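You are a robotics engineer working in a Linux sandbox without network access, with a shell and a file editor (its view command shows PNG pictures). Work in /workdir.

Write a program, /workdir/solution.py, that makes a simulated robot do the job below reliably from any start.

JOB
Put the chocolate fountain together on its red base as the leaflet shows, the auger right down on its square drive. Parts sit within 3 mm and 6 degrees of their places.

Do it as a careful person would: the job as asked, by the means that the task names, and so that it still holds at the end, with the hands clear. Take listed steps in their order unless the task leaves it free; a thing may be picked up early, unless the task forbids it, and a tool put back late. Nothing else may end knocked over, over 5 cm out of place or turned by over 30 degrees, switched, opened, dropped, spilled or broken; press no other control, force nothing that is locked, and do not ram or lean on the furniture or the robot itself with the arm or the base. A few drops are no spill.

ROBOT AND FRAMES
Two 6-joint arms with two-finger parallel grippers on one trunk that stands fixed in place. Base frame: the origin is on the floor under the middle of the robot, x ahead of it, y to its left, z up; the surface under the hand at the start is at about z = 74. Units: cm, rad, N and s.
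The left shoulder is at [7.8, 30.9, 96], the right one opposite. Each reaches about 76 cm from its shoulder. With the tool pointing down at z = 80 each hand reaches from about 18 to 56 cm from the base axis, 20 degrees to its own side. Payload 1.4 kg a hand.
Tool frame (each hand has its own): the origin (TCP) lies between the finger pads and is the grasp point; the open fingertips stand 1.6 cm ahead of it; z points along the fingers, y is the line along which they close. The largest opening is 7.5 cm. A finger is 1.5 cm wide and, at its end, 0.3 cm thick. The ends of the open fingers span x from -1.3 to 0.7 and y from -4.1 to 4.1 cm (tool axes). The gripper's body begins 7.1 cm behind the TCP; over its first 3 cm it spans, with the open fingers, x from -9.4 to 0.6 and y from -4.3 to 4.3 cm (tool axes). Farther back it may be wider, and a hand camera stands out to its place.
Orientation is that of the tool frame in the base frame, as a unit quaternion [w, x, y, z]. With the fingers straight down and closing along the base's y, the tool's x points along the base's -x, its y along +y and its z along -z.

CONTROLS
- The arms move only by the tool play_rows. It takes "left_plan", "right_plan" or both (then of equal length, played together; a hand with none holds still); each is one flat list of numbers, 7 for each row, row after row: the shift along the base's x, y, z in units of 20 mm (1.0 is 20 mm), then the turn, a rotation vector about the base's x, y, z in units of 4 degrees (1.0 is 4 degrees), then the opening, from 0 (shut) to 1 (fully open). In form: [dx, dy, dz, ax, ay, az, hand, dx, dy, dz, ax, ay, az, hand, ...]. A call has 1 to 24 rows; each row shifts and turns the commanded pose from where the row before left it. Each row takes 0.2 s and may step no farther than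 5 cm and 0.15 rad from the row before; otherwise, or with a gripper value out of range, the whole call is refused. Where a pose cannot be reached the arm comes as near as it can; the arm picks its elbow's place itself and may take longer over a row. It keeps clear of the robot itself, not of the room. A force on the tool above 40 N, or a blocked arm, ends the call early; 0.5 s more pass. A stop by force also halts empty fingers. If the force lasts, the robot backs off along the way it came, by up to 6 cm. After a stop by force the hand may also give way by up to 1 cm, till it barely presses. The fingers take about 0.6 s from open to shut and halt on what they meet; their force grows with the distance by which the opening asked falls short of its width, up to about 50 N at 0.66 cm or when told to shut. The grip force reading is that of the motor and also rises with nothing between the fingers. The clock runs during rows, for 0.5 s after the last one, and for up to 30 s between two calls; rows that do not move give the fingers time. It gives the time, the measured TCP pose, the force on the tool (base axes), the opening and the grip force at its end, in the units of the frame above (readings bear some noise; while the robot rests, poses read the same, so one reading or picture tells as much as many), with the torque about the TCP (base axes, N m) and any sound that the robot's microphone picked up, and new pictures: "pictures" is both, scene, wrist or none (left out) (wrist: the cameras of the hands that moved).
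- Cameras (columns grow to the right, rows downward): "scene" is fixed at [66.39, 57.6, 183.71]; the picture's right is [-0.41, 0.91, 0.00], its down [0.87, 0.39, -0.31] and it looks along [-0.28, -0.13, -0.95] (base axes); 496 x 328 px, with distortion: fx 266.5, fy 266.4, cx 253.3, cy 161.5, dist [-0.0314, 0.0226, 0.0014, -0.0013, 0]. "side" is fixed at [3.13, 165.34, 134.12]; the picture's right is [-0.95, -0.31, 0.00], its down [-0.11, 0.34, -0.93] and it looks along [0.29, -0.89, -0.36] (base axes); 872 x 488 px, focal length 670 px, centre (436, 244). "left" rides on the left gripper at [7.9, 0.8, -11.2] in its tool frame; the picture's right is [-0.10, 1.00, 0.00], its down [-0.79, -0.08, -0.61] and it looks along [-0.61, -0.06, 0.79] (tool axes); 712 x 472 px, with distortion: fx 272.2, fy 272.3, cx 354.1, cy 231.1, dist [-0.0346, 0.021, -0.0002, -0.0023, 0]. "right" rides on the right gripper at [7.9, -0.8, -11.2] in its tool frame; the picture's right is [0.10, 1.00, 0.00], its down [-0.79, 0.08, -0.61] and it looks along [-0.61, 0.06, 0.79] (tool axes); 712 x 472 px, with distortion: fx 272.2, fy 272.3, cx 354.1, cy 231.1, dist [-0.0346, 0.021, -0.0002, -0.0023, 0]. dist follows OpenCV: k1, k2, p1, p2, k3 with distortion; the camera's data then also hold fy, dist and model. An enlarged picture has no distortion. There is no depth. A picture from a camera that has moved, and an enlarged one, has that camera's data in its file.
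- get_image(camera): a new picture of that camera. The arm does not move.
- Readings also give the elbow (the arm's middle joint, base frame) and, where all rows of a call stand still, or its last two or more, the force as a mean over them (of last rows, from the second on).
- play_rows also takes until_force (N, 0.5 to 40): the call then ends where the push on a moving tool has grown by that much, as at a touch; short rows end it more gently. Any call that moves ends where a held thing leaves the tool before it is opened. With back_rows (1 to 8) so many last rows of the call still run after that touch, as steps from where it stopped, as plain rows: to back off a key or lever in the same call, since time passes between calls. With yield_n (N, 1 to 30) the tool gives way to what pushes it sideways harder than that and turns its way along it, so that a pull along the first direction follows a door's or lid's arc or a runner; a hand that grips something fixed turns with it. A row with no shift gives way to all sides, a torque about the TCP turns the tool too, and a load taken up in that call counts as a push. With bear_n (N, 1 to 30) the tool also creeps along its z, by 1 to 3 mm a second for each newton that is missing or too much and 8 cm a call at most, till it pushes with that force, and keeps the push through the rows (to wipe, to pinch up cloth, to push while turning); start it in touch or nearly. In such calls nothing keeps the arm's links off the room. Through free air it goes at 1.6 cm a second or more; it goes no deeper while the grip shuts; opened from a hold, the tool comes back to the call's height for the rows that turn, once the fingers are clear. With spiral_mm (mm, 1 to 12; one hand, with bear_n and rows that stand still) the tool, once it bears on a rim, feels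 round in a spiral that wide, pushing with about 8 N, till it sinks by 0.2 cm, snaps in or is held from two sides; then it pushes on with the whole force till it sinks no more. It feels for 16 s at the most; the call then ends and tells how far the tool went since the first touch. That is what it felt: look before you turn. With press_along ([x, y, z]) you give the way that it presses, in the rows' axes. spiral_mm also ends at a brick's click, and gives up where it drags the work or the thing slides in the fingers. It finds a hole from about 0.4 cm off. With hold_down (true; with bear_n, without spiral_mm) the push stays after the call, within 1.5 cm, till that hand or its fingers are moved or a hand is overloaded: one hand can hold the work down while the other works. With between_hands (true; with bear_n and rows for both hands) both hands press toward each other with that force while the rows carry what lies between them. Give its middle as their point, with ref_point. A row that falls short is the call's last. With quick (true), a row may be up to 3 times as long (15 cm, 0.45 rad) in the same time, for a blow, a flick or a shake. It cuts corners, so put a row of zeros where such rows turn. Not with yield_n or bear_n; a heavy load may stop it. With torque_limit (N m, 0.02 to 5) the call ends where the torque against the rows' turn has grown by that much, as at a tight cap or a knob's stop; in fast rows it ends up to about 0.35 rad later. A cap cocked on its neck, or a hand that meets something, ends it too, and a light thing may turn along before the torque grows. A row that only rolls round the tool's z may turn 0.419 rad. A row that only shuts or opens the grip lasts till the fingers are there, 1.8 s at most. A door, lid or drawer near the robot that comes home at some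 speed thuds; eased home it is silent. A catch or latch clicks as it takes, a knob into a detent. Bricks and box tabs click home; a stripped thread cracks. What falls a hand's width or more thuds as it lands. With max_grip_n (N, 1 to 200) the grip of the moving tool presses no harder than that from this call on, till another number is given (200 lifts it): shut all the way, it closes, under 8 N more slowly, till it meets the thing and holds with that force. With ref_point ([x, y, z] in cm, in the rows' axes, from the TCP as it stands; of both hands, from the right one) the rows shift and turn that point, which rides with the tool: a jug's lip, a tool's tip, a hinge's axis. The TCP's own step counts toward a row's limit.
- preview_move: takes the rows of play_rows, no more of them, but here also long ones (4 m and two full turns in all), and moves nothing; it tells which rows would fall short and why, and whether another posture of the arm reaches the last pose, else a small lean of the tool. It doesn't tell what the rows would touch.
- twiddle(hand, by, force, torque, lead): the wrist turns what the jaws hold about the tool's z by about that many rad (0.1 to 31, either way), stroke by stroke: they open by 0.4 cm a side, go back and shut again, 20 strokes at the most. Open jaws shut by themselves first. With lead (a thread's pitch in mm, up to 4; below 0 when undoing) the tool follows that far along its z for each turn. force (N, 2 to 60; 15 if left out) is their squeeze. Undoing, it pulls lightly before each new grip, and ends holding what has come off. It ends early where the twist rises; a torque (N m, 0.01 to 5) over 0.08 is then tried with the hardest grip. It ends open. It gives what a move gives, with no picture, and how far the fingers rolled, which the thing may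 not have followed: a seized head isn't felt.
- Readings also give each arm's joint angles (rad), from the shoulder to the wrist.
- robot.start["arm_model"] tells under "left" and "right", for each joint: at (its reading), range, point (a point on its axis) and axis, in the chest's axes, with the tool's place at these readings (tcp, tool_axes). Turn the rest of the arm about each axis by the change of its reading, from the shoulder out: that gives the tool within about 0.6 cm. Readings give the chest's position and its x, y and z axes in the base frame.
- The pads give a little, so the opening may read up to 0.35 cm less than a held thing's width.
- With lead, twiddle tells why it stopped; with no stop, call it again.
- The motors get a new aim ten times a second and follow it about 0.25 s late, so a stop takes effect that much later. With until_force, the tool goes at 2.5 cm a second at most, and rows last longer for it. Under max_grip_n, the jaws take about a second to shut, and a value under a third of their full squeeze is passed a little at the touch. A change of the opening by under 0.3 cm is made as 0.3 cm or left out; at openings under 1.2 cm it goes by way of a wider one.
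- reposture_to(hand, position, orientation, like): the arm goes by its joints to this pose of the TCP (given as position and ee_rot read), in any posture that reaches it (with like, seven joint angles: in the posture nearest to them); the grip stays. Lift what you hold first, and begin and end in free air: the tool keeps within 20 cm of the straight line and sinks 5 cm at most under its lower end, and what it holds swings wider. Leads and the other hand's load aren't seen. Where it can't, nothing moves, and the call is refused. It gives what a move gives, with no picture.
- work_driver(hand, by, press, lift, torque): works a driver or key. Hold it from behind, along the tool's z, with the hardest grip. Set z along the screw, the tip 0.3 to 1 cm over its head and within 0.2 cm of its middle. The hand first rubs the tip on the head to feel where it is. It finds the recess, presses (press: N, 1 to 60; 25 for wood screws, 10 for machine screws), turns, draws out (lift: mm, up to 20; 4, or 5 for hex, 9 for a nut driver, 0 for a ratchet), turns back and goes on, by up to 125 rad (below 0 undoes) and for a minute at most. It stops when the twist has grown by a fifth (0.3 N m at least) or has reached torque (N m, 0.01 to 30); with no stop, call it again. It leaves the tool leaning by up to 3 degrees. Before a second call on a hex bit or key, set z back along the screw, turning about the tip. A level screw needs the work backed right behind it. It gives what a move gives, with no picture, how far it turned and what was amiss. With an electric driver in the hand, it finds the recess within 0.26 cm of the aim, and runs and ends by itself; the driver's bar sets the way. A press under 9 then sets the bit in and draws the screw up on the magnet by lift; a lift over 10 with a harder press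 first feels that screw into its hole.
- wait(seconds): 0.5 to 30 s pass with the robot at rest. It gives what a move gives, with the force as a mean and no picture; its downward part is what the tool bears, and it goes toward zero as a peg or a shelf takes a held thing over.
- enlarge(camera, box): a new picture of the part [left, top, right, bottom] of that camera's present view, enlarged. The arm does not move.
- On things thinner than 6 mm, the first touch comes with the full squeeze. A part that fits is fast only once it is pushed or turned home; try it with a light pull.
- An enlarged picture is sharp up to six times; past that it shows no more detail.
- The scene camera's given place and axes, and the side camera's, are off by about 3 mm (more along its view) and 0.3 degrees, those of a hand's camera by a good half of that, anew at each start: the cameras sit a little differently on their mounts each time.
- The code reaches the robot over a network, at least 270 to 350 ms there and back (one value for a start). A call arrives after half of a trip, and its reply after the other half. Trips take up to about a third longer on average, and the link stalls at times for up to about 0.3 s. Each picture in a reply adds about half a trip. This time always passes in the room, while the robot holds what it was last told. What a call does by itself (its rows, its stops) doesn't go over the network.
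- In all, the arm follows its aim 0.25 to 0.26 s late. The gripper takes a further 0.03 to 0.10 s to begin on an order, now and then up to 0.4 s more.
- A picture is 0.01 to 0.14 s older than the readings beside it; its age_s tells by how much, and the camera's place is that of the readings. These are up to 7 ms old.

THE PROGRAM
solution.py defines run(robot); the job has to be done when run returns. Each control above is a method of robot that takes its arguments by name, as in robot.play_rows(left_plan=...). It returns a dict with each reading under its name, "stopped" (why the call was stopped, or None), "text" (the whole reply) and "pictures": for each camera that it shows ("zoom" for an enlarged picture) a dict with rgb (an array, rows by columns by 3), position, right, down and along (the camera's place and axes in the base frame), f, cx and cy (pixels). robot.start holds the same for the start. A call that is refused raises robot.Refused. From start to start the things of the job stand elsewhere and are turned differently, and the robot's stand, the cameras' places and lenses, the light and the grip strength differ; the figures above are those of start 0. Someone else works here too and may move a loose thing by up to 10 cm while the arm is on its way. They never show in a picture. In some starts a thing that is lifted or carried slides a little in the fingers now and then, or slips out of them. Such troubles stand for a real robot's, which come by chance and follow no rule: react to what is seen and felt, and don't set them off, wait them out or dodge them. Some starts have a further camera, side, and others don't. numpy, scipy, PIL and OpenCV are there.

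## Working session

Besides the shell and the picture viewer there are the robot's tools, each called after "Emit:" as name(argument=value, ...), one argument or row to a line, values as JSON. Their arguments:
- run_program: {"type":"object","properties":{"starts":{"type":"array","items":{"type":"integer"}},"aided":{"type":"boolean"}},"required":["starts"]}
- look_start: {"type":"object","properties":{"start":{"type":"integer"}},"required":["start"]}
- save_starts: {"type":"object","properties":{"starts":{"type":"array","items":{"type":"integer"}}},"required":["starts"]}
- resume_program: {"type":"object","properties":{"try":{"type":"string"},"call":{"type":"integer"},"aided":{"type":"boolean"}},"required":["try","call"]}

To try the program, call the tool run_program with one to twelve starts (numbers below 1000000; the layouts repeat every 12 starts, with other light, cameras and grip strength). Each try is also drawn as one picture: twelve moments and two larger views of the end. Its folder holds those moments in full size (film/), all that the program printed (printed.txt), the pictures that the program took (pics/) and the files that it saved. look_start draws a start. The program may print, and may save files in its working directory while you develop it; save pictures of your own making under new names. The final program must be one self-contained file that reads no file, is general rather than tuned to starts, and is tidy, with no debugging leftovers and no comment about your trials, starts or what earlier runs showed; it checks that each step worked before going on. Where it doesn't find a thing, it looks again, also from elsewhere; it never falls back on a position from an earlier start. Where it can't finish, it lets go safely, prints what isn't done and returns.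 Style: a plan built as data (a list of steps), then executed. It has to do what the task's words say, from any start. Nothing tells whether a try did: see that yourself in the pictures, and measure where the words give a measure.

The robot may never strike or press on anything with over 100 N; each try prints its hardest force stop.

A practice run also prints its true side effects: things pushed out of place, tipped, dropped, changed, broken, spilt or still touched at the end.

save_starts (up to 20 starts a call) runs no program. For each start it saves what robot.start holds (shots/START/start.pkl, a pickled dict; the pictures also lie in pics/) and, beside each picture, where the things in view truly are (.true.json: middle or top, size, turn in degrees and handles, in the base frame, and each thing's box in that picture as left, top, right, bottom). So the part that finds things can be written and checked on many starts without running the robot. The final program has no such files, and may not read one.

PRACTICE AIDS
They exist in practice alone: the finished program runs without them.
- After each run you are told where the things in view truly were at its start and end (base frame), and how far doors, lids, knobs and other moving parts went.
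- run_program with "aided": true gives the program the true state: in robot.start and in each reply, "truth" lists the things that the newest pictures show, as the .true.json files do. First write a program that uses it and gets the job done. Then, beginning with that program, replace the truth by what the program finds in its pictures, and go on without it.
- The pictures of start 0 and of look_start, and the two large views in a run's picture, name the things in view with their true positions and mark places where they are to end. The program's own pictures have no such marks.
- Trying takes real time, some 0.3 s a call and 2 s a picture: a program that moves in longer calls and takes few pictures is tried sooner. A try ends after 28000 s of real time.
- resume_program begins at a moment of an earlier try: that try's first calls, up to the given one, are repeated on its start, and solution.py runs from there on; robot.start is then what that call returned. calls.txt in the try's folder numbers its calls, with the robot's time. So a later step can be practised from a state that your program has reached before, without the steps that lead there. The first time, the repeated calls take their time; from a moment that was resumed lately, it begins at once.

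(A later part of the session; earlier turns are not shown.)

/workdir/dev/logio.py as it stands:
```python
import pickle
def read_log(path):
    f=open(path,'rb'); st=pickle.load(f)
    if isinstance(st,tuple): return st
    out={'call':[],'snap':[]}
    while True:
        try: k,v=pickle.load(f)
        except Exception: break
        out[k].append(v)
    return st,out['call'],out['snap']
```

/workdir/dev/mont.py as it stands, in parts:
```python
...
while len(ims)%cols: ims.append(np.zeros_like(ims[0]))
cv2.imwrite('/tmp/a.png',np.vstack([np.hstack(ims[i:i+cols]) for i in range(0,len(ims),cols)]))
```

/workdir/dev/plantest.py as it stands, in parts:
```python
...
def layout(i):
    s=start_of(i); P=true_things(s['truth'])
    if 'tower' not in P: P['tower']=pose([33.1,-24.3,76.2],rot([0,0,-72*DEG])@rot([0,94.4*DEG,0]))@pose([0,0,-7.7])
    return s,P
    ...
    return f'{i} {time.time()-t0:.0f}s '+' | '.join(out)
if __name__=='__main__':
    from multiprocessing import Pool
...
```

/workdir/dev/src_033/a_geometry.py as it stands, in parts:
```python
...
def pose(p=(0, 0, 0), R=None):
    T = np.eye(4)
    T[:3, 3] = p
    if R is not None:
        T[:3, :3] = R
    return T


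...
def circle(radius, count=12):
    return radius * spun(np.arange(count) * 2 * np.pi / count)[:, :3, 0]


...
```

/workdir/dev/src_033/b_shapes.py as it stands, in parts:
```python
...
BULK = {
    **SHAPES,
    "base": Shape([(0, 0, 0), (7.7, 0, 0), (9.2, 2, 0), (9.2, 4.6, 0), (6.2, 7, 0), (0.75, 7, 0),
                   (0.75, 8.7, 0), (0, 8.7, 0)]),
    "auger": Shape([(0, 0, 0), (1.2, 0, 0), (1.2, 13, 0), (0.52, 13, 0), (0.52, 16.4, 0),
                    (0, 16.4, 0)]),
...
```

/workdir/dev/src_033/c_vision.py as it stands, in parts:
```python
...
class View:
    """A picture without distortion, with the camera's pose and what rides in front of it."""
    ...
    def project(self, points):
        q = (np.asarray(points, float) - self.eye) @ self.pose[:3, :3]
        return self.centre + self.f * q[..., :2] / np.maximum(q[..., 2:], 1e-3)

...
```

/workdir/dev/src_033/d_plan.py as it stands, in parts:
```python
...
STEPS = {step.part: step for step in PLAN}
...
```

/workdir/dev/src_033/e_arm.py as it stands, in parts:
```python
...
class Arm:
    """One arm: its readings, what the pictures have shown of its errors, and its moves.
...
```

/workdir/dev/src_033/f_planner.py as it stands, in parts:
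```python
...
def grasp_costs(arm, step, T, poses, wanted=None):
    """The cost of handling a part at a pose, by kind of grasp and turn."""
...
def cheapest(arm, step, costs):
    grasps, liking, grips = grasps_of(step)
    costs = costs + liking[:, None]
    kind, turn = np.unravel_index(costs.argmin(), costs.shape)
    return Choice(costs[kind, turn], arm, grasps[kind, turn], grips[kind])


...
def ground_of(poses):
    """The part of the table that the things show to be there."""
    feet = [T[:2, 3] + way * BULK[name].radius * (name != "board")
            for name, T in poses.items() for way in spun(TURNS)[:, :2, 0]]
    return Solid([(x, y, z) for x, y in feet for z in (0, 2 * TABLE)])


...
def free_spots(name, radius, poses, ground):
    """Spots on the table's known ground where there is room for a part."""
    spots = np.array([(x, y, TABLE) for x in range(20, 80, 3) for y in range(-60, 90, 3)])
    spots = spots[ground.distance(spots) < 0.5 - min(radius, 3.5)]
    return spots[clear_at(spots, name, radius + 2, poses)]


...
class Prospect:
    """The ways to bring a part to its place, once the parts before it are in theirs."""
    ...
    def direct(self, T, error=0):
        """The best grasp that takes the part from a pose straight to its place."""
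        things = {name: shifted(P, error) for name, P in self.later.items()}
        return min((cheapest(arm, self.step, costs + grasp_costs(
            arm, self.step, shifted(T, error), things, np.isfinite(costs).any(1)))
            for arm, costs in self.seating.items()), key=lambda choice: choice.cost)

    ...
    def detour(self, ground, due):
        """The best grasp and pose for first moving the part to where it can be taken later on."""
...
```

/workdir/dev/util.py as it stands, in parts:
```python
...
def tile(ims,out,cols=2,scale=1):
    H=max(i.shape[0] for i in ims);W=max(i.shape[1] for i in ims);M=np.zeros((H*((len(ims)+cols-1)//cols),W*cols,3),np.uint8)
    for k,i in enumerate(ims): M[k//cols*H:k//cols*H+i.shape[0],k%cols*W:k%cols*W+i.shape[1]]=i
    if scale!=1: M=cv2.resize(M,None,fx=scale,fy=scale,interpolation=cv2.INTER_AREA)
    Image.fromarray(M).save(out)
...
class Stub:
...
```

```bash
cd /workdir && cat src/g_world.py
```

```text
# -------------------------------------------------------- what is where

# The ways in which each thing may rest, in groups that are tried one after the other, and by
# how much its height and its turn may differ when it stands.
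RESTS = {
    "base": [UPRIGHT],
    **{name: [UPRIGHT, propped(name)] for name in ("bowl", "large", "middle", "small")},
    "board": [()],
    "auger": [shifted(spun(np.arange(0, 360, 45) * DEG), UP),
              np.vstack([lying("auger", 6) @ turn for turn in spun(TURNS[::12])])],
    "tower": [shifted(UPRIGHT, 0.5 * UP), lying("tower", 6)],
    "crown": [UPRIGHT, [pose(2.7 * UP, rot([0, np.pi, 0]))], lying("crown", 15)],
}
HEIGHT_DOUBT = {"tower": 0.5, "auger": 0.05}
YAW_DOUBT = {"board": 3, "auger": 15, "drive": 5}
GOOD, SURE = 0.5, 0.72
WHOLE_TABLE = np.array([52.0, 20, TABLE]), 72
OVERHANG = STAND[0], shifted(STAND[1], [1.5, 0, 0])


def twirl(name, T, share=1.0):
    """The doubt about a thing's turn round its own axis."""
    twist = np.r_[0, 0, 0, T[:3, 2]] * YAW_DOUBT.get(name, 0) * DEG * share
    return np.outer(twist, twist)


def looseness(name, T, askew=False):
    """The doubt about a thing that rests on the table or, if askew, partly on something else."""
    standing = lean(T) < 0.5
    return (spread([0.5, 0.5, HEIGHT_DOUBT.get(name, 0.02) if standing else 0.03],
                   [0.1, 0.1, 0.1 if standing or lean(T) > 3 else 3])
            + twirl(name, T) + askew * spread(0.7, 6) + is_propped(T) * spread(0.3, 4))


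class World:
    """The things' poses and the arms' errors, kept together in one Kalman filter."""

    def __init__(self, robot):
        self.robot, self.chance = robot, np.random.default_rng(0)
        self.arms = [Arm(robot, side) for side in ("left", "right")]
        self.poses, self.fountain, self.missing, self.ground = {}, ["base"], list(RESTS), None
        self.slots, size = {}, 0
        for key in [*self.arms, *SHAPES]:
            count = Arm.ERRORS if key in self.arms else 6
            self.slots[key], size = np.arange(size, size + count), size + count
        self.doubt = np.zeros((size, size))
        for arm in self.arms:
            self.forget(arm, arm.first_doubt())

    def forget(self, key, doubt, follows=None):
        """Give something a fresh doubt, added to that of the thing it stands on, if any."""
        slot = self.slots[key]
        source = slot if follows is None else self.slots[follows]
        carry = np.diag([1, 1, 1, 0, 0, 0]) if follows else np.zeros((len(slot), len(slot)))
        self.doubt[slot] = carry @ self.doubt[source]
        self.doubt[:, slot] = self.doubt[:, source] @ carry
        self.doubt[np.ix_(slot, slot)] += doubt

    def put(self, name, T, doubt=None):
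        """Note that a thing rests somewhere, loose."""
        self.poses[name] = T
        self.forget(name, looseness(name, T) if doubt is None else doubt)

    def fix(self, name, T):
        """Note that a part is fitted on the base."""
        self.poses[name] = T
        self.fountain += [name] * (name not in self.fountain)
        self.forget(name, spread([0.07, 0.07, 0.05], [0.3, 0.3, YAW_DOUBT.get(name, 0.1)]), "base")

    def remove(self, name):
        self.poses.pop(name, None)
        self.fountain = [fitted for fitted in self.fountain if fitted != name]

    def lose(self, name, last):
        """Note that a thing has to be sought, and reckon with it under its last place."""
        self.missing += [name] * (name not in self.missing)
        if name not in self.poses:
            self.put(name, pose([*middle_of(name, last)[:2], TABLE]))

    def others(self, *names):
        return [(SHAPES[name], T) for name, T in self.poses.items() if name not in names]

    @property
    def loose(self):
        """The things that stand by themselves, as far as their places are known."""
        return [name for name in self.poses if name not in self.fountain[1:] + self.missing]

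    def group(self, name):
        """A thing with what is fitted on it."""
        return self.fountain if name == "base" else [name]

    # The hand cameras.

    def hand_view(self, arm):
        view = View(self.robot.get_image(camera=arm.side)["pictures"][arm.side])
        view.pose = arm.tool @ arm.mount
        view.riders = [(solid, inv(arm.mount)) for solid in gripper_solids(arm.width)]
        view.cover(*OVERHANG)
        return view

    def drift(self, arm):
        """Allow for the hand's error changing as it moves, and for things being nudged."""
        keep, slot = np.exp(-arm.travel / 0.5), self.slots[arm][Arm.DRIFT]
        arm.errors[Arm.DRIFT] *= keep
        arm.travel = 0.0
        self.doubt[slot] *= keep
        self.doubt[:, slot] *= keep
        self.doubt[np.ix_(slot, slot)] += (1 - keep ** 2) * DRIFT
        for name, axis in product(self.poses, (0, 1)):
            slot = [self.slots[each][axis] for each in self.group(name)]
            self.doubt[np.ix_(slot, slot)] += 0.015 ** 2

    def predict(self, arm, view, name):
        """A fit that starts where a thing should show, and that twist's slopes by the state."""
        T = self.poses[name]
        slopes = np.zeros((6, len(self.doubt)))
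        slopes[:, self.slots[name]], slopes[:, self.slots[arm]] = np.eye(6), -arm.slopes(T[:3, 3])
        sight = T[:3, 3] + SHAPES[name].height / 2 * T[:3, 2] - view.eye
        unmodelled = spread(0.02 + 0.001 * np.linalg.norm(sight), 0.3)
        unmodelled[:3, :3] += np.outer(sight, sight) * 0.005 ** 2
        return Fit(view, [(SHAPES[name], T)], slopes @ self.doubt @ slopes.T + unmodelled,
                   self.others(name)), slopes

    def absorb(self, arm, fit, slopes):
        """Correct the whole state by one thing's fit."""
        gain = self.doubt @ slopes.T @ fit.stiffness
        change = gain @ fit.twist
        self.doubt = self.doubt - gain @ (fit.prior - fit.doubt) @ gain.T
        self.doubt = (self.doubt + self.doubt.T) / 2
        for each in self.arms:
            each.errors += change[self.slots[each]]
        for name, T in self.poses.items():
            self.poses[name] = twisted(change[self.slots[name]], T[:3, 3]) @ T
        fit.view.pose = arm.tool @ arm.mount

    def observe(self, arm, view, name):
        """Fit a thing where it should show, or close by if it was nudged, and learn from that."""
        fit, slopes = self.predict(arm, view, name)
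        fit = fit.search()
        if fit.merit < SURE - 0.1 and fit.count > 100 and name not in self.fountain:
            doubt = looseness(name, self.poses[name], askew=lean(self.poses[name]) > 0.5)
            wide = Fit(view, fit.start, fit.prior + doubt, fit.others).search()
            if wide.merit > max(GOOD, fit.merit + 0.1):
                self.doubt[np.ix_(*[self.slots[name]] * 2)] += doubt
                fit = wide
        if fit.merit > 0.9 * GOOD:
            self.absorb(arm, fit, slopes)
        return fit

    def check_hold(self, arm, view):
        """Find the held part in the hand, seeking ever farther if it seems to have slid."""
        tool, shape, T = arm.tool, SHAPES[arm.load], arm.held
        axes = lever(tool[:3, 3], T[:3, 3]) @ np.kron(np.eye(2), tool[:3, :3])
        rocking = 8 if arm.grip.width < 1 else 2
        firm, slid = (axes @ spread(*doubt) @ axes.T + twirl(arm.load, T, 0.15) for doubt in (
            ([0.12, 0.1, 0.12], [1, 1.5, 1]), ([0.4, 0.2, 0.4], [rocking, 5, 2])))
        best = Fit(view, [(shape, T)], firm, self.others()).search()

        def better(start, prior):
            fit = Fit(view, [(shape, start)], prior, self.others()).search()
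            gains = fit.support > best.support + 0.04 and fit.count > 0.7 * best.count
            return fit if gains else best

        for sunk in (0, 0, 1, 2, 3, 0, 0.5, 1.5, 2.5, 0, 1, 2):
            if best.support < 0.65:
                nearby = twisted(self.chance.multivariate_normal(np.zeros(6), slid / 2), T[:3, 3])
                best = better(nearby @ shifted(T, -sunk * UP), slid)
                best = better(best.pose, firm)
        if best.support > 0.8 * GOOD:
            arm.hold = inv(tool) @ best.pose
        view.cover(shape, arm.held)
        return best

    def look(self, arm):
        """Take a picture with a hand's camera and learn from it; gives it and each thing's fit."""
        arm.rest()
        self.drift(arm)
        view = self.hand_view(arm)
        fits = {arm.load: self.check_hold(arm, view)} if arm.load else {}
        sizes = {name: len(outline(view, [(SHAPES[name], T)], self.others(name))[0])
                 for name, T in self.poses.items()
                 if name not in self.missing and np.linalg.norm(T[:3, 3] - view.eye) < 55}
        for name in sorted(sizes, key=sizes.get, reverse=True):
            if sizes[name] >= 25:
                fits[name] = self.observe(arm, view, name)
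        return view, fits

    # Searching.

    def scene_view(self):
        view = View(self.robot.get_image(camera="scene")["pictures"]["scene"])
        view.cover(*OVERHANG)
        for arm in self.arms:
            (centres,), radii = arm.balls(arm.tool[None], arm.width)
            upper = np.linspace(centres[-1], arm.chain.hub, 6)
            view.cover(Balls(np.vstack([centres, upper]), np.r_[radii, [4.3] * 6] + 0.5), pose())
            if arm.load:
                view.cover(BULK[arm.load], arm.held)
        return view

    def enlarged(self, camera, view, parts, border):
        """A close view of some placed parts through a camera that has taken a view."""
        pixels = view.project([apply(T, z * UP) + (shape.radius + border) * np.array([x, y, 0])
                               for shape, T in parts for z in (0, shape.height)
                               for x, y in product((-1, 1), repeat=2)])
        share = np.clip((np.ptp(pixels, axis=0) / view.size).max(), 1 / 6, 1)
        corner = np.clip((pixels.min(0) + pixels.max(0) - share * view.size) / 2, 0,
                         (1 - share) * view.size)
        box = [int(v) for v in (*corner, *(corner + share * view.size))]
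        close = View(self.robot.enlarge(camera=camera, box=box)["pictures"]["zoom"])
        close.pose, close.riders = view.pose, view.riders
        return close

    def may_rest(self, name, T):
        """Whether a thing could be at a pose, for all the things known."""
        middle = middle_of(name, T)
        gaps = {other: np.hypot(*(middle_of(other, P) - middle)[:2])
                / (SHAPES[name].radius + SHAPES[other].radius) for other, P in self.poses.items()
                if other not in (*self.group(name), *self.missing)}
        if min(np.linalg.norm(middle - arm.chain.hub) for arm in self.arms) > 86:
            return False
        if is_propped(T):
            return 0.4 < min(gaps.values(), default=1) < 1
        return all(gap > 0.75 or "board" in (name, other) for other, gap in gaps.items())

    def bare(self, view, points):
        """Which points show the table or the board."""
        bare, wood = view.tints(points)
        if "base" in self.poses:
            bare |= wood & (np.linalg.norm(points - self.poses["base"][:3, 3], axis=-1) < 50)
        return bare | self.on_board(points)

    def on_board(self, points):
        return "board" in self.poses and (
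            abs(apply(inv(self.poses["board"]), points)[..., :2]) < [10.5, 4]).all(-1)

    def borne(self, name, T):
        """A pose on the table, raised if the board is under it."""
        return shifted(T, UP) if name not in HEIGHT_DOUBT and self.on_board(T[:3, 3]) else T

    def halo(self, view, parts, others):
        """The share of bare table round a thing; a drawing on the leaflet has little."""
        shape, T = parts[0]
        axis = apply(T, np.linspace(0, shape.height, 3)[:, None] * UP) * [1, 1, 0] + TABLE * UP
        ring = np.vstack(axis[:, None] + circle(shape.radius + 1.5))
        ring = ring[view.plain(ring, parts + others)]
        return self.bare(view, ring).mean() if len(ring) > 8 else 1

    def unexplained(self, view, names):
        """A mask of the pixels that the things known, but for some, do not account for."""
        known = {n: T for n, T in self.poses.items() if n not in (*names, *self.missing)}
        board = known.pop("board", None)
        clear = view.uncovered([(SHAPES[name], T) for name, T in known.items()])
        if board is not None:
            rim = view.project(apply(board, SHAPES["board"].lines[4:8])[:, 0])
            cv2.polylines(clear, [np.clip(rim, -9999, 9999).round().astype(np.int32)], True, 0, 5)
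        return clear

    def leads(self, name, view, centre, reach):
        """For each way of resting, rough fits at the likeliest places of a thing near a point."""
        names = self.group(name)
        own = [(SHAPES[n], inv(self.poses[name]) @ self.poses[n] if n != name else np.eye(4))
               for n in names]
        others, clear = self.others(*names, *self.missing), self.unexplained(view, names)
        spots = table_spots(view, centre, reach)
        spots = spots[(spots[:, 0] > 15) & (not self.ground or self.ground.distance(spots) < 25)]
        rings = spots[:, None] + circle(SHAPES[name].radius + 2)
        spots = spots[(self.bare(view, rings) | (clear[view.pixel(rings)] == 0)).mean(1) > 0.3]
        maps = np.where(clear, view.loose_maps, 0.3)

        def placed(T):
            return [(shape, T @ P) for shape, P in own]

        def distinct(ranked, count):
            kept = []
            for score, T in sorted(ranked, key=lambda entry: -entry[0]):
                if len(kept) < count and self.may_rest(name, T) and all(
                        np.linalg.norm(middle_of(name, T) - middle_of(name, P)) > 2.5
                        or T[:3, 2] @ P[:3, 2] < 0.9 for _, P in kept):
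                    kept.append((score, T))
            return kept

        for rests in RESTS[name] if len(spots) else ():
            seeds = scan_for_board(view, spots) if name == "board" else []
            for rest in (shifted(rest, TABLE * UP) for rest in rests):
                seeds += [(score, self.borne(name, shifted(rest, shift)))
                          for score, shift in scan(view, maps, placed(rest), spots)]
            seeds = [(score + 0.25 * min(self.halo(view, placed(T), others), 0.8), T)
                     for score, T in distinct(seeds, 80)]
            fits = [(score, Fit(view, placed(T), looseness(name, T), others).refine())
                    for score, T in distinct(seeds, 24)]
            ranked = [(score + fit.merit + 0.25 * self.halo(view, fit.parts, others)
                       + 0.15 * clear[view.pixel(outline(view, fit.parts)[0])].mean(), fit.pose)
                      for score, fit in fits if fit.count]
            yield [Fit(view, placed(T), looseness(name, T), others) for _, T in distinct(ranked, 5)]

    def odds(self, name, view, fit):
        """What the surroundings say for or against a fit."""
        pegged = name == "auger" and lean(fit.pose) < 0.1 and self.on_board(fit.pose[:3, 3])
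        return (0.1 * (pegged or name == "board")
                - 0.5 * max(0.6 - self.halo(view, fit.parts, fit.others), 0))

    def hunt(self, name, camera, view, centre, reach, askew=False):
        """Seek a thing on the table near a point, checking the likeliest places close up."""
        best, credit = None, GOOD
        for leads in self.leads(name, view, centre, reach):
            for lead in leads:
                close = self.enlarged(camera, view, lead.parts, 2.5) if camera else view
                for loose in (0, 1) if askew else (0,):
                    prior = looseness(name, lead.pose, loose)
                    fit = Fit(close, lead.parts, prior, lead.others).search()
                    belief = fit.merit + self.odds(name, view, fit) - 0.1 * loose
                    if belief > credit:
                        best, credit = fit, belief
                if best and best.view is close and credit > SURE - 0.1:
                    break
            if credit > SURE:
                break
        return best

    def adopt(self, name, fit):
        """Take on the pose of a thing that was found, and of what is fitted on it."""
        self.put(name, fit.pose, fit.prior)
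        for fitted, (_, T) in list(zip(self.group(name), fit.parts))[1:]:
            self.fix(fitted, T)
        self.missing = [other for other in self.missing if other != name]

    def hints(self, name):
        """Where a thing is most likely to be, if anything tells."""
        marks = (name, "board") if name == "auger" else (name,)
        return [self.poses[mark][:3, 3] for mark in marks if mark in self.poses][:1]

    def survey(self, camera, view, askew=False):
        """Seek the missing things in a camera's view, first where each is most likely."""
        for name in self.missing:
            for place in [(hint, 14) for hint in self.hints(name)] + [WHOLE_TABLE]:
                fit = self.hunt(name, camera, view, *place, askew)
                if fit:
                    self.adopt(name, fit)
                    break

    def read_turn(self, arm, view, name, T, turns, doubt):
        """The best fit of a thing, turned by any of some angles, in a hand's close view."""
        close = self.enlarged(arm.side, view, [(SHAPES[name], T)], 1.5)
        return max((Fit(close, [(SHAPES[name], T @ turn)], doubt + twirl(name, T),
                        self.others(name, "base")).search() for turn in spun(turns)),
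                   key=lambda fit: fit.merit)
```

```bash
cd /workdir && cat src/e_arm.py
```

```text
# ------------------------------------------------------------------ one arm

# How far a hand's error drifts as the arm moves, and the least step of each joint (rad).
DRIFT = spread(0.08, 0.12)
LEAST_STEP = np.array([0.7, 1.5, 1.5, 2, 2, 4]) / 1000


class Stuck(Exception):
    """The job cannot be finished."""


class Setback(Exception):
    """A step did not work and has to be looked at again."""


class Lost(Setback):
    """A thing has to be sought afresh."""

    def __init__(self, name, last, why="is not where it was"):
        super().__init__(f"the {name} {why}")
        self.name, self.last = name, last


def gape(grip):
    """How far the fingers open for a grip."""
    return min(grip.width + 2.2, 3.3 * grip.width, Arm.WIDEST)


def eased(count):
    """The shares of a way that is gone in about so many steps, slowly at both ends."""
    steps = np.r_[0.4, 0.8, np.ones(int(count)), 0.7, 0.35] if count > 1 else np.ones(1)
    return np.cumsum(steps) / steps.sum()


def hand_balls(width):
    """Balls (x, y, z, radius) that stand for a hand, in the tool's frame."""
    finger = [(0.38, 0.15, 1.28, 0.32), (-0.45, 0.15, 1.28, 0.32), (0.3, 0.3, 0.3, 0.4),
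              (-0.9, 0.3, 0.3, 0.4), (0.1, 0.5, -1, 0.6), (-1.4, 0.5, -1, 0.6),
              (-0.1, 0.8, -2.5, 0.8), (-2.2, 0.8, -2.5, 0.8),
              *((x, 1.1, -4.3, 1.1) for x in (-0.4, -2.2, -4)),
              *((x, 1.2, -6.5, 1.3) for x in (-0.6, -3, -5.5, -8))]
    return np.array([*((x, side * (width / 2 + y), z, r)
                       for x, y, z, r in finger for side in (-1, 1)),
                     *((x, y, -8.2, 1.15) for x in np.linspace(-8.4, -0.4, 7) for y in (-1, 1)),
                     *((x, y, -8.4, 1.5) for x in (-8, -4.4, -0.8) for y in (-3.2, 3.2)),
                     (-8, 0, -10.5, 2.2), (-4.4, 0, -10.8, 3.3), (-4.4, 0, -13.8, 3.2),
                     (0.5, 0, -12.2, 1.2), (3, 0, -12.2, 1.2), (5.5, 0, -12.2, 1.4),
                     (8.7, 0, -12.1, 1.75)])


class Arm:
    """One arm: its readings, what the pictures have shown of its errors, and its moves.

    The errors are a twist of its stand, each joint's zero and backlash, a twist of the hand
    and a further one that drifts as the arm moves.
    """

    STAND, ZERO, LASH, HAND, DRIFT = (slice(6 * i, 6 * i + 6) for i in range(5))
    ERRORS = 30
    WIDEST, CLOSE = 7.5, 2.0

    def __init__(self, robot, side):
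        self.robot, self.side, self.chain = robot, side, Chain(robot.start, side)
        self.errors = np.zeros(self.ERRORS)
        self.errors[self.LASH] = np.array([0.1, 0.1, 0.03, 0.03, 0.06, 0.03]) * DEG
        self.friction = np.array([4.0, 15, 13, 12, 11, 9]) / 1000
        self.sag, self.slack = np.zeros(6), np.zeros(6)
        self.q, self.width = self.reading(robot.start)
        self.aim, self.opening, self.travel = self.q, self.WIDEST, 0.0
        self.mount = inv(self.chain.forward(self.q)) @ camera_pose(robot.start["pictures"][side])
        self.load = self.hold = self.grip = self.lifted = None
        self.margin, self.shunned = 2 * self.CLOSE, []

    @property
    def held(self):
        """Where the held part is."""
        return self.tool @ self.hold

    def carry(self, T, pace=0.7, learn=True):
        """Bring the held part to a pose."""
        self.move(T @ inv(self.hold), pace, learn)

    @property
    def burden(self):
        return (BULK[self.load], self.hold) if self.load else None

    def reading(self, reply):
        """The joint angles, made finer with the tool's pose, and the fingers' gap."""
        w, *xyz = reply[self.side + "_ee_rot"]
        q = np.array(reply[self.side + "_joint angles"], float)[JOINTS]
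        T, scale = self.chain.forward(q), np.array([1, 1, 1, 20, 20, 20])
        miss = np.r_[reply[self.side + "_position"] - T[:3, 3],
                     rotvec(Rotation.from_quat([*xyz, w]).as_matrix() @ T[:3, :3].T)] * scale
        J = self.chain.jacobian(q) * scale[:, None]
        finer = q + np.linalg.solve(J.T @ J + 30 * np.eye(6), J.T @ miss)
        return finer, reply[self.side + "_width"]

    def first_doubt(self):
        """Covariance of the errors: turns of some degrees that shift the tool but little."""
        doubt = np.zeros((self.ERRORS, self.ERRORS))
        for part, block in ((self.STAND, spread(1.5, 1.5)),
                            (self.ZERO, np.eye(6) * (2.5 * DEG) ** 2),
                            (self.LASH, np.eye(6) * (0.06 * DEG) ** 2),
                            (self.HAND, spread(0.25, 0.4)), (self.DRIFT, DRIFT)):
            doubt[part, part] = block
        H = self.slopes(self.tool[:3, 3])[:3]
        return doubt - doubt @ H.T @ np.linalg.solve(H @ doubt @ H.T + 0.8 * np.eye(3), H @ doubt)

    def ends(self):
        return (twisted(self.errors[self.STAND], self.chain.hub),
                twisted(self.errors[self.HAND] + self.errors[self.DRIFT], np.zeros(3)))

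    @property
    def angles(self):
        """The joint angles less the backlash."""
        return self.q - self.errors[self.LASH] * self.slack

    @property
    def tool(self):
        """Where the tool truly is."""
        stand, hand = self.ends()
        return stand @ self.chain.forward(self.angles + self.errors[self.ZERO]) @ hand

    def slopes(self, pivot):
        """How the tool's true pose, as a twist about a pivot, changes with the errors."""
        tool = self.tool
        to_pivot = lever(tool[:3, 3], pivot)
        joints = to_pivot @ self.chain.jacobian(self.angles + self.errors[self.ZERO])
        hand = to_pivot @ np.kron(np.eye(2), tool[:3, :3])
        return np.hstack([lever(self.chain.hub, pivot), joints, -joints * self.slack, hand, hand])

    def solve(self, tools):
        """Joint angles for true tool poses, and how much farther the arm could stretch."""
        stand, hand = self.ends()
        q, stretch = self.chain.inverse(inv(stand) @ tools @ inv(hand))
        return q - self.errors[self.ZERO], stretch

    def balls(self, tools, width):
        """Centres and radii of the balls that stand for the hand and the arm at some poses."""
        hand = hand_balls(width)
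        _, points, axes = self.chain.frames(self.solve(tools)[0] + self.errors[self.ZERO])
        elbow, pitch, wrist = points[:, 2], points[:, 3], points[:, 4]
        links = [wrist, wrist + 6.5 * axes[:, 4] * self.chain.signs[4],
                 *(pitch + share * (elbow - pitch) for share in np.linspace(0, 1, 6))]
        centres = [apply_each(tools, hand[:, :3]), apply(self.ends()[0], np.stack(links, 1))]
        return np.concatenate(centres, 1), np.r_[hand[:, 3], np.full(len(links), 4.3)]

    def line(self, start, goal, pace, turn=0.1):
        """Tool poses from one to another, round the shoulder."""
        hub, places, tilts = self.chain.hub, [], []
        for T in (start, goal):
            x, y, z = T[:3, 3] - hub
            bearing, heading = np.arctan2(y, x), np.arctan2(-T[0, 1], T[1, 1])
            places.append([bearing, np.hypot(x, y), z, bearing + wrap(heading - bearing)])
            tilts.append(rot(-heading * UP) @ T[:3, :3])
        first, change = np.array(places[0]), np.subtract(places[1], places[0])
        tip = rotvec(tilts[1] @ tilts[0].T)
        length = np.linalg.norm([change[0] * max(first[1], places[1][1]), *change[1:3]])
        angle = np.hypot(change[3], np.linalg.norm(tip))
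        path = []
        for share in eased(max(length / pace, angle / turn)):
            bearing, radius, z, heading = first + share * change
            path.append(pose(hub + [radius * np.cos(bearing), radius * np.sin(bearing), z],
                             rot(heading * UP) @ rot(share * tip) @ tilts[0]))

    def sweep(self, start, goal, turn=0.05):
        """Tool poses from one to another, with each joint turning evenly."""
        stand, hand = self.ends()
        first, last = self.solve(np.array([start, goal]))[0] + self.errors[self.ZERO]
        shares = eased(np.linalg.norm((last - first) * [1, 1, 1, 0.5, 0.5, 0.4]) / turn)
        return stand @ self.chain.frames(first + np.outer(shares, last - first))[0] @ hand

    def follow(self, path, learn=True):
        """Go through true tool poses, leading each joint by its friction and backlash."""
        at, aim, way, aims = self.angles, self.aim, np.zeros(6), []
        for target in np.clip(self.solve(path)[0], *self.chain.limits):
            moves = abs(target - at) > LEAST_STEP
            way, at = np.where(moves, np.sign(target - at), way), np.where(moves, target, at)
            lead = self.sag + way * (self.friction + self.errors[self.LASH])
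            aim = np.where(moves, target + lead, aim)
            aims.append(aim)
        self.play(aims)
        if learn:
            short = np.clip(at - self.angles, -0.012, 0.012) * abs(way)
            self.sag = self.sag + 0.35 * short
            self.friction = np.clip(self.friction + 0.15 * short * way, 0.002, 0.03)

    def play(self, aims):
        """Send rows that command the joints to each aim in turn."""
        last, rows = self.chain.forward(self.aim), []
        for T in self.chain.frames(np.array(aims))[0]:
            row = np.r_[(T - last)[:3, 3] / 2, rotvec(T[:3, :3] @ last[:3, :3].T) / (4 * DEG)]
            count = 1 + int(max(np.linalg.norm(row[:3]) / 2.4, np.linalg.norm(row[3:]) / 2.1))
            rows += [[*(row / count), self.opening / self.WIDEST]] * count
            last = T
        self.aim = aims[-1]
        for chunk in np.array_split(np.array(rows), 1 + (len(rows) - 1) // 24):
            self.heed(self.robot.play_rows(**{self.side + "_plan": chunk.ravel().tolist()}))

    def rest(self):
        """Wait till the arm has stopped swinging."""
        for _ in range(4):
            before = self.chain.forward(self.q)
            self.heed(self.robot.wait(seconds=0.5))
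            if np.linalg.norm((self.chain.forward(self.q) - before)[:3, 3]) < 0.2:
                break

    def heed(self, reply):
        """Take in the readings, and react to a stop or to the loss of the held part."""
        q, self.width = self.reading(reply)
        self.slack = np.clip(self.slack + (q - self.q) / (0.12 * DEG), -1, 1)
        self.travel += float(np.linalg.norm(q - self.q))
        self.q = q
        if reply["stopped"]:
            self.aim = q
        if self.load and ("left the tool" in str(reply["stopped"])
                          or self.width < max(self.grip.width - 0.9, 0.25 * self.grip.width)):
            dropped, self.load = self.load, None
            self.open_to(gape(self.grip))
            raise Lost(dropped, self.held)
        if reply["stopped"]:
            raise Setback(f"the {self.side} arm was {reply['stopped']}")

    def move(self, goal, pace, learn=True):
        self.follow(self.line(self.tool, goal, pace), learn)

    def settle(self, goal, point):
        """Move till a point of the tool is right where a goal pose has it."""
        for _ in range(4):
            miss = apply(goal, point) - apply(self.tool, point)
            askew = np.linalg.norm(rotvec(goal[:3, :3] @ self.tool[:3, :3].T))
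            if np.hypot(*miss[:2]) < 0.18 and abs(miss[2]) < 0.13 and askew < 1.2 * DEG:
                return
            self.move(goal, 1.0)

    def relax(self):
        """Stop pushing on whatever the hand touches."""
        self.play([self.q + self.sag + np.clip(self.aim - self.q - self.sag, -0.5 * self.friction,
                                               0.5 * self.friction)])

    def open_to(self, width):
        self.opening = float(width)
        self.play([self.aim] * 2)
```

```bash
cd /workdir && cat dev/util.py | head -70; cd dev && timeout 560 python3 plantest.py 0 1 2 3 4 5 6 7 8 9 10 11 12 13 14 15 16 17 18 19 20 21 22 23 | cut -c1-200
```

```text
import sys,pickle,json,time,glob,os
sys.path.insert(0,'/workdir/dev')
from sol import *
from logio import read_log
from PIL import Image
np.set_printoptions(suppress=True,linewidth=200,precision=2)
NAMES={'fountain base':'base','fountain bowl':'bowl','fountain auger':'auger','fountain tower':'tower','large fountain tier':'large','middle fountain tier':'middle','small fountain tier':'small','fountain crown':'crown','peg board':'board'}
def true_things(lst):
    out={}
    for t in lst:
        n=NAMES.get(t['name'])
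        if n and t['tilt']<3: out[n]=pose([*t['centre'][:2],t['foot_top_z'][0]],rot([0,0,t['yaw']*DEG]))@pose([0,0.4*(n=='base'),0])
    return out
def read_pose(r,side):
    q=r[side+'_ee_rot']; return pose(r[side+'_position'],Rotation.from_quat([q[1],q[2],q[3],q[0]]).as_matrix())
def rgb_of(view): return np.clip((view.image/16)**2-12,0,255).astype(np.uint8)
def draw(view,parts,im=None,col=(255,0,255),k=1,others=()):
    if im is None: im=cv2.resize(rgb_of(view),None,fx=k,fy=k,interpolation=cv2.INTER_CUBIC)
    if parts:
        p,_=outline(view,parts,others,most=3000)
        for a in (view.project(p)+.5)*k-.5: cv2.circle(im,tuple((a*16).astype(int)),8,col,-1,cv2.LINE_AA,4)
    return im
def tile(ims,out,cols=2,scale=1):
    H=max(i.shape[0] for i in ims);W=max(i.shape[1] for i in ims);M=np.zeros((H*((len(ims)+cols-1)//cols),W*cols,3),np.uint8)
    for k,i in enumerate(ims): M[k//cols*H:k//cols*H+i.shape[0],k%cols*W:k%cols*W+i.shape[1]]=i
    if scale!=1: M=cv2.resize(M,None,fx=scale,fy=scale,interpolation=cv2.INTER_AREA)
    Image.fromarray(M).save(out)
def start_of(i):
    s=pickle.load(open(f'/workdir/shots/{i}/start.pkl','rb')); L={}
    for f in glob.glob(f'/workdir/shots/{i}/pics/*.true.json'):
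        for t in json.load(open(f))['things']: L[t['name']]=t
    s['truth']=list(L.values()); return s
class Stub:
    def __init__(s,start): s.start=start
def load(d):
    d=glob.glob('/workdir/runs/%03d_start%s'%(int(str(d).split('/')[0]),(str(d).split('/')+['*'])[1]))[0]
    st,log,snaps=read_log(d+'/log.pkl')
    def pic(n):
        """picture of call number n (1-based, as printed)"""
        p=dict(list(log[n-1][2]['pictures'].values())[0]); p['rgb']=cv2.imdecode(p['rgb'],1); return p
    return st,log,snaps,pic
def world_at(st,snap):
    w=World(Stub(st)); w.poses.update(snap['poses']); w.doubt=snap['doubt'].copy(); w.fountain=list(snap['fountain'])
    for a,d in zip(w.arms,snap['arms']): a.__dict__.update({k:copy(v) for k,v in d.items()})
    return w
def paint(view,parts,others=(),k=2,width=.7):
    im=cv2.resize(rgb_of(view),None,fx=k,fy=k,interpolation=cv2.INTER_CUBIC)
    p,t=outline(view,parts,others); px,n=in_picture(view,p,t); o,s=view.find_edges(px,n,2); l=(s*np.exp(-.5*(o/width)**2)).max(1)
    for a,v in zip((px+.5)*k-.5,l): cv2.circle(im,tuple((a*16).astype(int)),12,(int(255*(1-v)),0,int(255*v)),-1,cv2.LINE_AA,4)
    return im
0 3s [stage crown l t38 w0.65 h-101 c7.9 -> [53. 39.] lean 0] | bowl: l t38 w3.3 h-2 c1.5 | auger: l t32 w1.04 h21 c0.5 | tower: l t45 w3.8 h45 c1.1 | large: l t54 w5.1 h54 c1.7 | middle: l t45 w4.6 h
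1 3s bowl: l t38 w3.3 h-0 c1.5 | auger: l t32 w1.04 h-3 c0.4 | tower: l t45 w3.8 h33 c1.9 | large: l t54 w5.1 h-22 c1.1 | middle: l t45 w4.6 h12 c0.8 | small: l t45 w4.1 h-26 c0.9 | crown: l t48 w5.4 
2 4s [stage crown l t44 w0.65 h-102 c9.5 -> [50. -6.] lean 0] | bowl: l t38 w3.3 h2 c1.6 | auger: l t32 w1.04 h0 c0.5 | tower: l t45 w3.8 h5 c0.7 | large: r t54 w5.1 h-19 c0.9 | middle: l t45 w4.6 h5 
3 4s [stage crown l t44 w0.65 h88 c9.4 -> [53. 24.] lean 0] | bowl: l t38 w3.3 h1 c1.7 | auger: l t32 w1.04 h3 c0.9 | tower: l t51 w3.8 h0 c1.0 | large: r t54 w5.1 h-3 c1.0 | middle: r t52 w4.6 h-40 c
4 3s bowl: l t38 w3.3 h-3 c1.5 | auger: l t32 w1.04 h-51 c0.8 | tower: l t45 w3.8 h-39 c1.1 | large: l t54 w5.1 h74 c2.1 | middle: l t45 w4.6 h1 c0.8 | small: l t45 w4.1 h-43 c1.2 | crown: l t48 w5.4 
5 3s bowl: l t38 w3.3 h-0 c1.6 | auger: l t32 w1.04 h-0 c0.8 | tower: l t51 w3.8 h0 c1.0 | large: l t54 w5.1 h4 c0.9 | middle: l t45 w4.6 h4 c0.9 | small: l t56 w4.1 h-20 c2.0 | crown: r t48 w5.4 h57 
6 4s [stage crown l t50 w0.65 h-90 c11.4 -> [56. -6.] lean 0] | bowl: l t38 w3.3 h3 c1.7 | auger: l t32 w1.04 h2 c0.6 | tower: l t45 w3.8 h2 c0.8 | large: r t54 w5.1 h-9 c1.1 | middle: l t45 w4.6 h4 c
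7 4s bowl: l t38 w3.3 h-0 c1.6 | [stage crown l t50 w0.65 h-96 c9.9 -> [62. 33.] lean 0] | auger: l t32 w1.04 h-1 c0.7 | tower: l t45 w3.8 h-3 c0.8 | large: l t54 w5.1 h2 c0.8 | middle: l t52 w4.6 h-4
8 4s [stage crown l t60 w0.65 h-80 c13.1 -> [53. 24.] lean 0] | bowl: l t38 w3.3 h5 c1.6 | auger: l t32 w1.04 h-4 c0.5 | tower: r t57 w3.8 h-78 c1.8 | large: r t54 w5.1 h4 c0.8 | middle: l t45 w4.6 h-
9 3s [stage crown l t38 w0.65 h-106 c8.2 -> [47. 66.] lean 0] | bowl: l t38 w3.3 h-3 c1.6 | auger: l t32 w1.04 h-5 c0.4 | tower: l t45 w3.8 h-37 c1.1 | large: l t54 w5.1 h36 c1.1 | middle: l t45 w4.6 
10 4s [stage crown l t38 w0.65 h105 c8.1 -> [50. 24.] lean 0] | bowl: l t38 w3.3 h-2 c1.6 | auger: l t32 w1.04 h1 c0.8 | tower: l t51 w3.8 h-2 c1.0 | large: r t54 w5.1 h-4 c0.9 | middle: l t52 w4.6 h0
11 4s [stage crown r t44 w0.65 h-111 c9.8 -> [41. -6.] lean 0] | bowl: l t44 w3.3 h-1 c1.9 | auger: l t40 w1.04 h1 c1.0 | tower: l t51 w3.8 h-1 c1.1 | large: r t54 w5.1 h-5 c1.0 | middle: l t52 w4.6 h
12 3s [stage crown l t38 w0.65 h-101 c7.8 -> [53. 39.] lean 0] | bowl: l t38 w3.3 h-2 c1.5 | auger: l t32 w1.04 h21 c0.5 | tower: l t45 w3.8 h45 c1.1 | large: l t54 w5.1 h54 c1.7 | middle: l t45 w4.6 
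13 3s bowl: l t38 w3.3 h-0 c1.5 | auger: l t32 w1.04 h-3 c0.4 | tower: l t45 w3.8 h33 c1.9 | large: l t54 w5.1 h-22 c1.1 | middle: l t45 w4.6 h12 c0.8 | small: l t45 w4.1 h-26 c0.9 | crown: l t48 w5.4
14 4s [stage crown l t44 w0.65 h-102 c9.5 -> [50. -6.] lean 0] | bowl: l t38 w3.3 h2 c1.6 | auger: l t32 w1.04 h0 c0.5 | tower: l t45 w3.8 h5 c0.7 | large: r t54 w5.1 h-19 c0.9 | middle: l t45 w4.6 h5
15 4s [stage crown l t44 w0.65 h88 c9.4 -> [53. 24.] lean 0] | bowl: l t38 w3.3 h1 c1.7 | auger: l t32 w1.04 h3 c0.9 | tower: l t51 w3.8 h0 c1.0 | large: r t54 w5.1 h-3 c1.0 | middle: r t52 w4.6 h-40 
16 3s bowl: l t38 w3.3 h-3 c1.5 | auger: l t32 w1.04 h-51 c0.8 | tower: l t45 w3.8 h-39 c1.1 | large: l t54 w5.1 h74 c2.1 | middle: l t45 w4.6 h1 c0.8 | small: l t45 w4.1 h-43 c1.2 | crown: l t48 w5.4
17 3s bowl: l t38 w3.3 h-0 c1.6 | auger: l t32 w1.04 h-0 c0.8 | tower: l t51 w3.8 h0 c1.0 | large: l t54 w5.1 h4 c0.9 | middle: l t45 w4.6 h4 c0.9 | small: l t56 w4.1 h-20 c2.0 | crown: r t48 w5.4 h57
18 4s [stage crown l t50 w0.65 h-90 c11.4 -> [56. -6.] lean 0] | bowl: l t38 w3.3 h3 c1.7 | auger: l t32 w1.04 h2 c0.6 | tower: l t45 w3.8 h2 c0.8 | large: r t54 w5.1 h-9 c1.1 | middle: l t45 w4.6 h4 
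19 4s bowl: l t38 w3.3 h-0 c1.6 | [stage crown l t50 w0.65 h-96 c9.9 -> [62. 33.] lean 0] | auger: l t32 w1.04 h-1 c0.6 | tower: l t45 w3.8 h-3 c0.8 | large: l t54 w5.1 h2 c0.8 | middle: l t52 w4.6 h-
20 4s [stage crown l t60 w0.65 h-80 c13.1 -> [53. 24.] lean 0] | bowl: l t38 w3.3 h5 c1.6 | auger: l t32 w1.04 h-4 c0.5 | tower: r t57 w3.8 h-78 c1.8 | large: r t54 w5.1 h4 c0.8 | middle: l t45 w4.6 h
21 3s [stage crown l t38 w0.65 h-106 c8.2 -> [47. 66.] lean 0] | bowl: l t38 w3.3 h-3 c1.6 | auger: l t32 w1.04 h-5 c0.4 | tower: l t45 w3.8 h-37 c1.1 | large: l t54 w5.1 h36 c1.1 | middle: l t45 w4.6
22 4s [stage crown l t38 w0.65 h105 c8.1 -> [50. 24.] lean 0] | bowl: l t38 w3.3 h-2 c1.6 | auger: l t32 w1.04 h1 c0.8 | tower: l t45 w3.8 h-2 c1.0 | large: r t54 w5.1 h-4 c0.9 | middle: l t52 w4.6 h0
23 4s [stage crown r t44 w0.65 h-111 c9.8 -> [41. -6.] lean 0] | bowl: l t44 w3.3 h-1 c1.9 | auger: l t40 w1.04 h1 c1.0 | tower: l t51 w3.8 h-1 c1.1 | large: r t54 w5.1 h-5 c1.0 | middle: l t52 w4.6 h
```

Emit:
save_starts(
  starts=[300,301,302,303,304,305,306,307,308,309,310,311],
)

```text
shots/300: start.pkl, pics/000_scene.true.json, pics/000_right.true.json, pics/000_left.true.json, pics/000_side.true.json
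shots/301: start.pkl, pics/000_scene.true.json, pics/000_right.true.json, pics/000_left.true.json, pics/000_side.true.json
shots/302: start.pkl, pics/000_scene.true.json, pics/000_right.true.json, pics/000_left.true.json, pics/000_side.true.json
shots/303: start.pkl, pics/000_scene.true.json, pics/000_right.true.json, pics/000_left.true.json, pics/000_side.true.json
shots/304: start.pkl, pics/000_scene.true.json, pics/000_right.true.json, pics/000_left.true.json, pics/000_side.true.json
shots/305: start.pkl, pics/000_scene.true.json, pics/000_right.true.json, pics/000_left.true.json, pics/000_side.true.json
shots/306: start.pkl, pics/000_scene.true.json, pics/000_right.true.json, pics/000_left.true.json, pics/000_side.true.json
shots/307: start.pkl, pics/000_scene.true.json, pics/000_right.true.json, pics/000_left.true.json, pics/000_side.true.json
shots/308: start.pkl, pics/000_scene.true.json, pics/000_right.true.json, pics/000_left.true.json, pics/000_side.true.json
shots/309: start.pkl, pics/000_scene.true.json, pics/000_right.true.json, pics/000_left.true.json, pics/000_side.true.json
shots/310: start.pkl, pics/000_scene.true.json, pics/000_right.true.json, pics/000_left.true.json, pics/000_side.true.json
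shots/311: start.pkl, pics/000_scene.true.json, pics/000_right.true.json, pics/000_left.true.json, pics/000_side.true.json
```

```bash
cd /workdir/dev && cat > an80.py <<'E'
from util import *
from plantest import layout,J
import sys
def one(i):
    s,P=layout(i); arms=[Arm(Stub(s),x) for x in('left','right')]; g=ground_of(P)
    view=View(s['pictures']['scene']); k=2.2
    im=cv2.resize(s['pictures']['scene']['rgb'],None,fx=k,fy=k,interpolation=cv2.INTER_CUBIC)
    step=STEPS['crown']; pr=Prospect(arms,step,P); T=P['crown']
    st=step._replace(grips=step.grips+step.spares)
    taking={a:grasp_costs(a,st,T,P) for a in arms}; able=[a for a in arms if np.isfinite(taking[a]).any()]
    def leaving(Q): return min((cheapest(a,st,taking[a]+grasp_costs(a,st,Q,P,np.isfinite(taking[a]).any(1)).min(1)[:,None]) for a in able),key=lambda c:c.cost)
    for sp in free_spots('crown',BULK['crown'].radius,P,g):
        Q=pose(sp); c=leaving(Q).cost; d=pr.direct(Q).cost if c<np.inf else np.inf
        px=((view.project(sp[None])[0]+.5)*k).astype(int)
        cv2.putText(im,'x' if c+d==np.inf else f'{c+d:.0f}',tuple(px-[6,-4]),0,.36,(255,60,60) if c+d==np.inf else (255,255,0),1,cv2.LINE_AA)
    c,spot=pr.detour(g,False)
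    px=((view.project(spot[:3,3][None])[0]+.5)*k).astype(int); cv2.circle(im,tuple(px),14,(0,255,255),2)
    cv2.putText(im,str(i),(130,150),0,1,(255,255,255),2)
    return im[110:470,110:900]
if __name__=='__main__':
    from multiprocessing import Pool
    with Pool(2) as p: tile(p.map(one,map(int,sys.argv[1:])),'/tmp/a.png')
E
time python3 an80.py 0 2 3 6 8 9 10 11
```

```text
real	0m5.327s
user	0m8.771s
sys	0m0.141s
```

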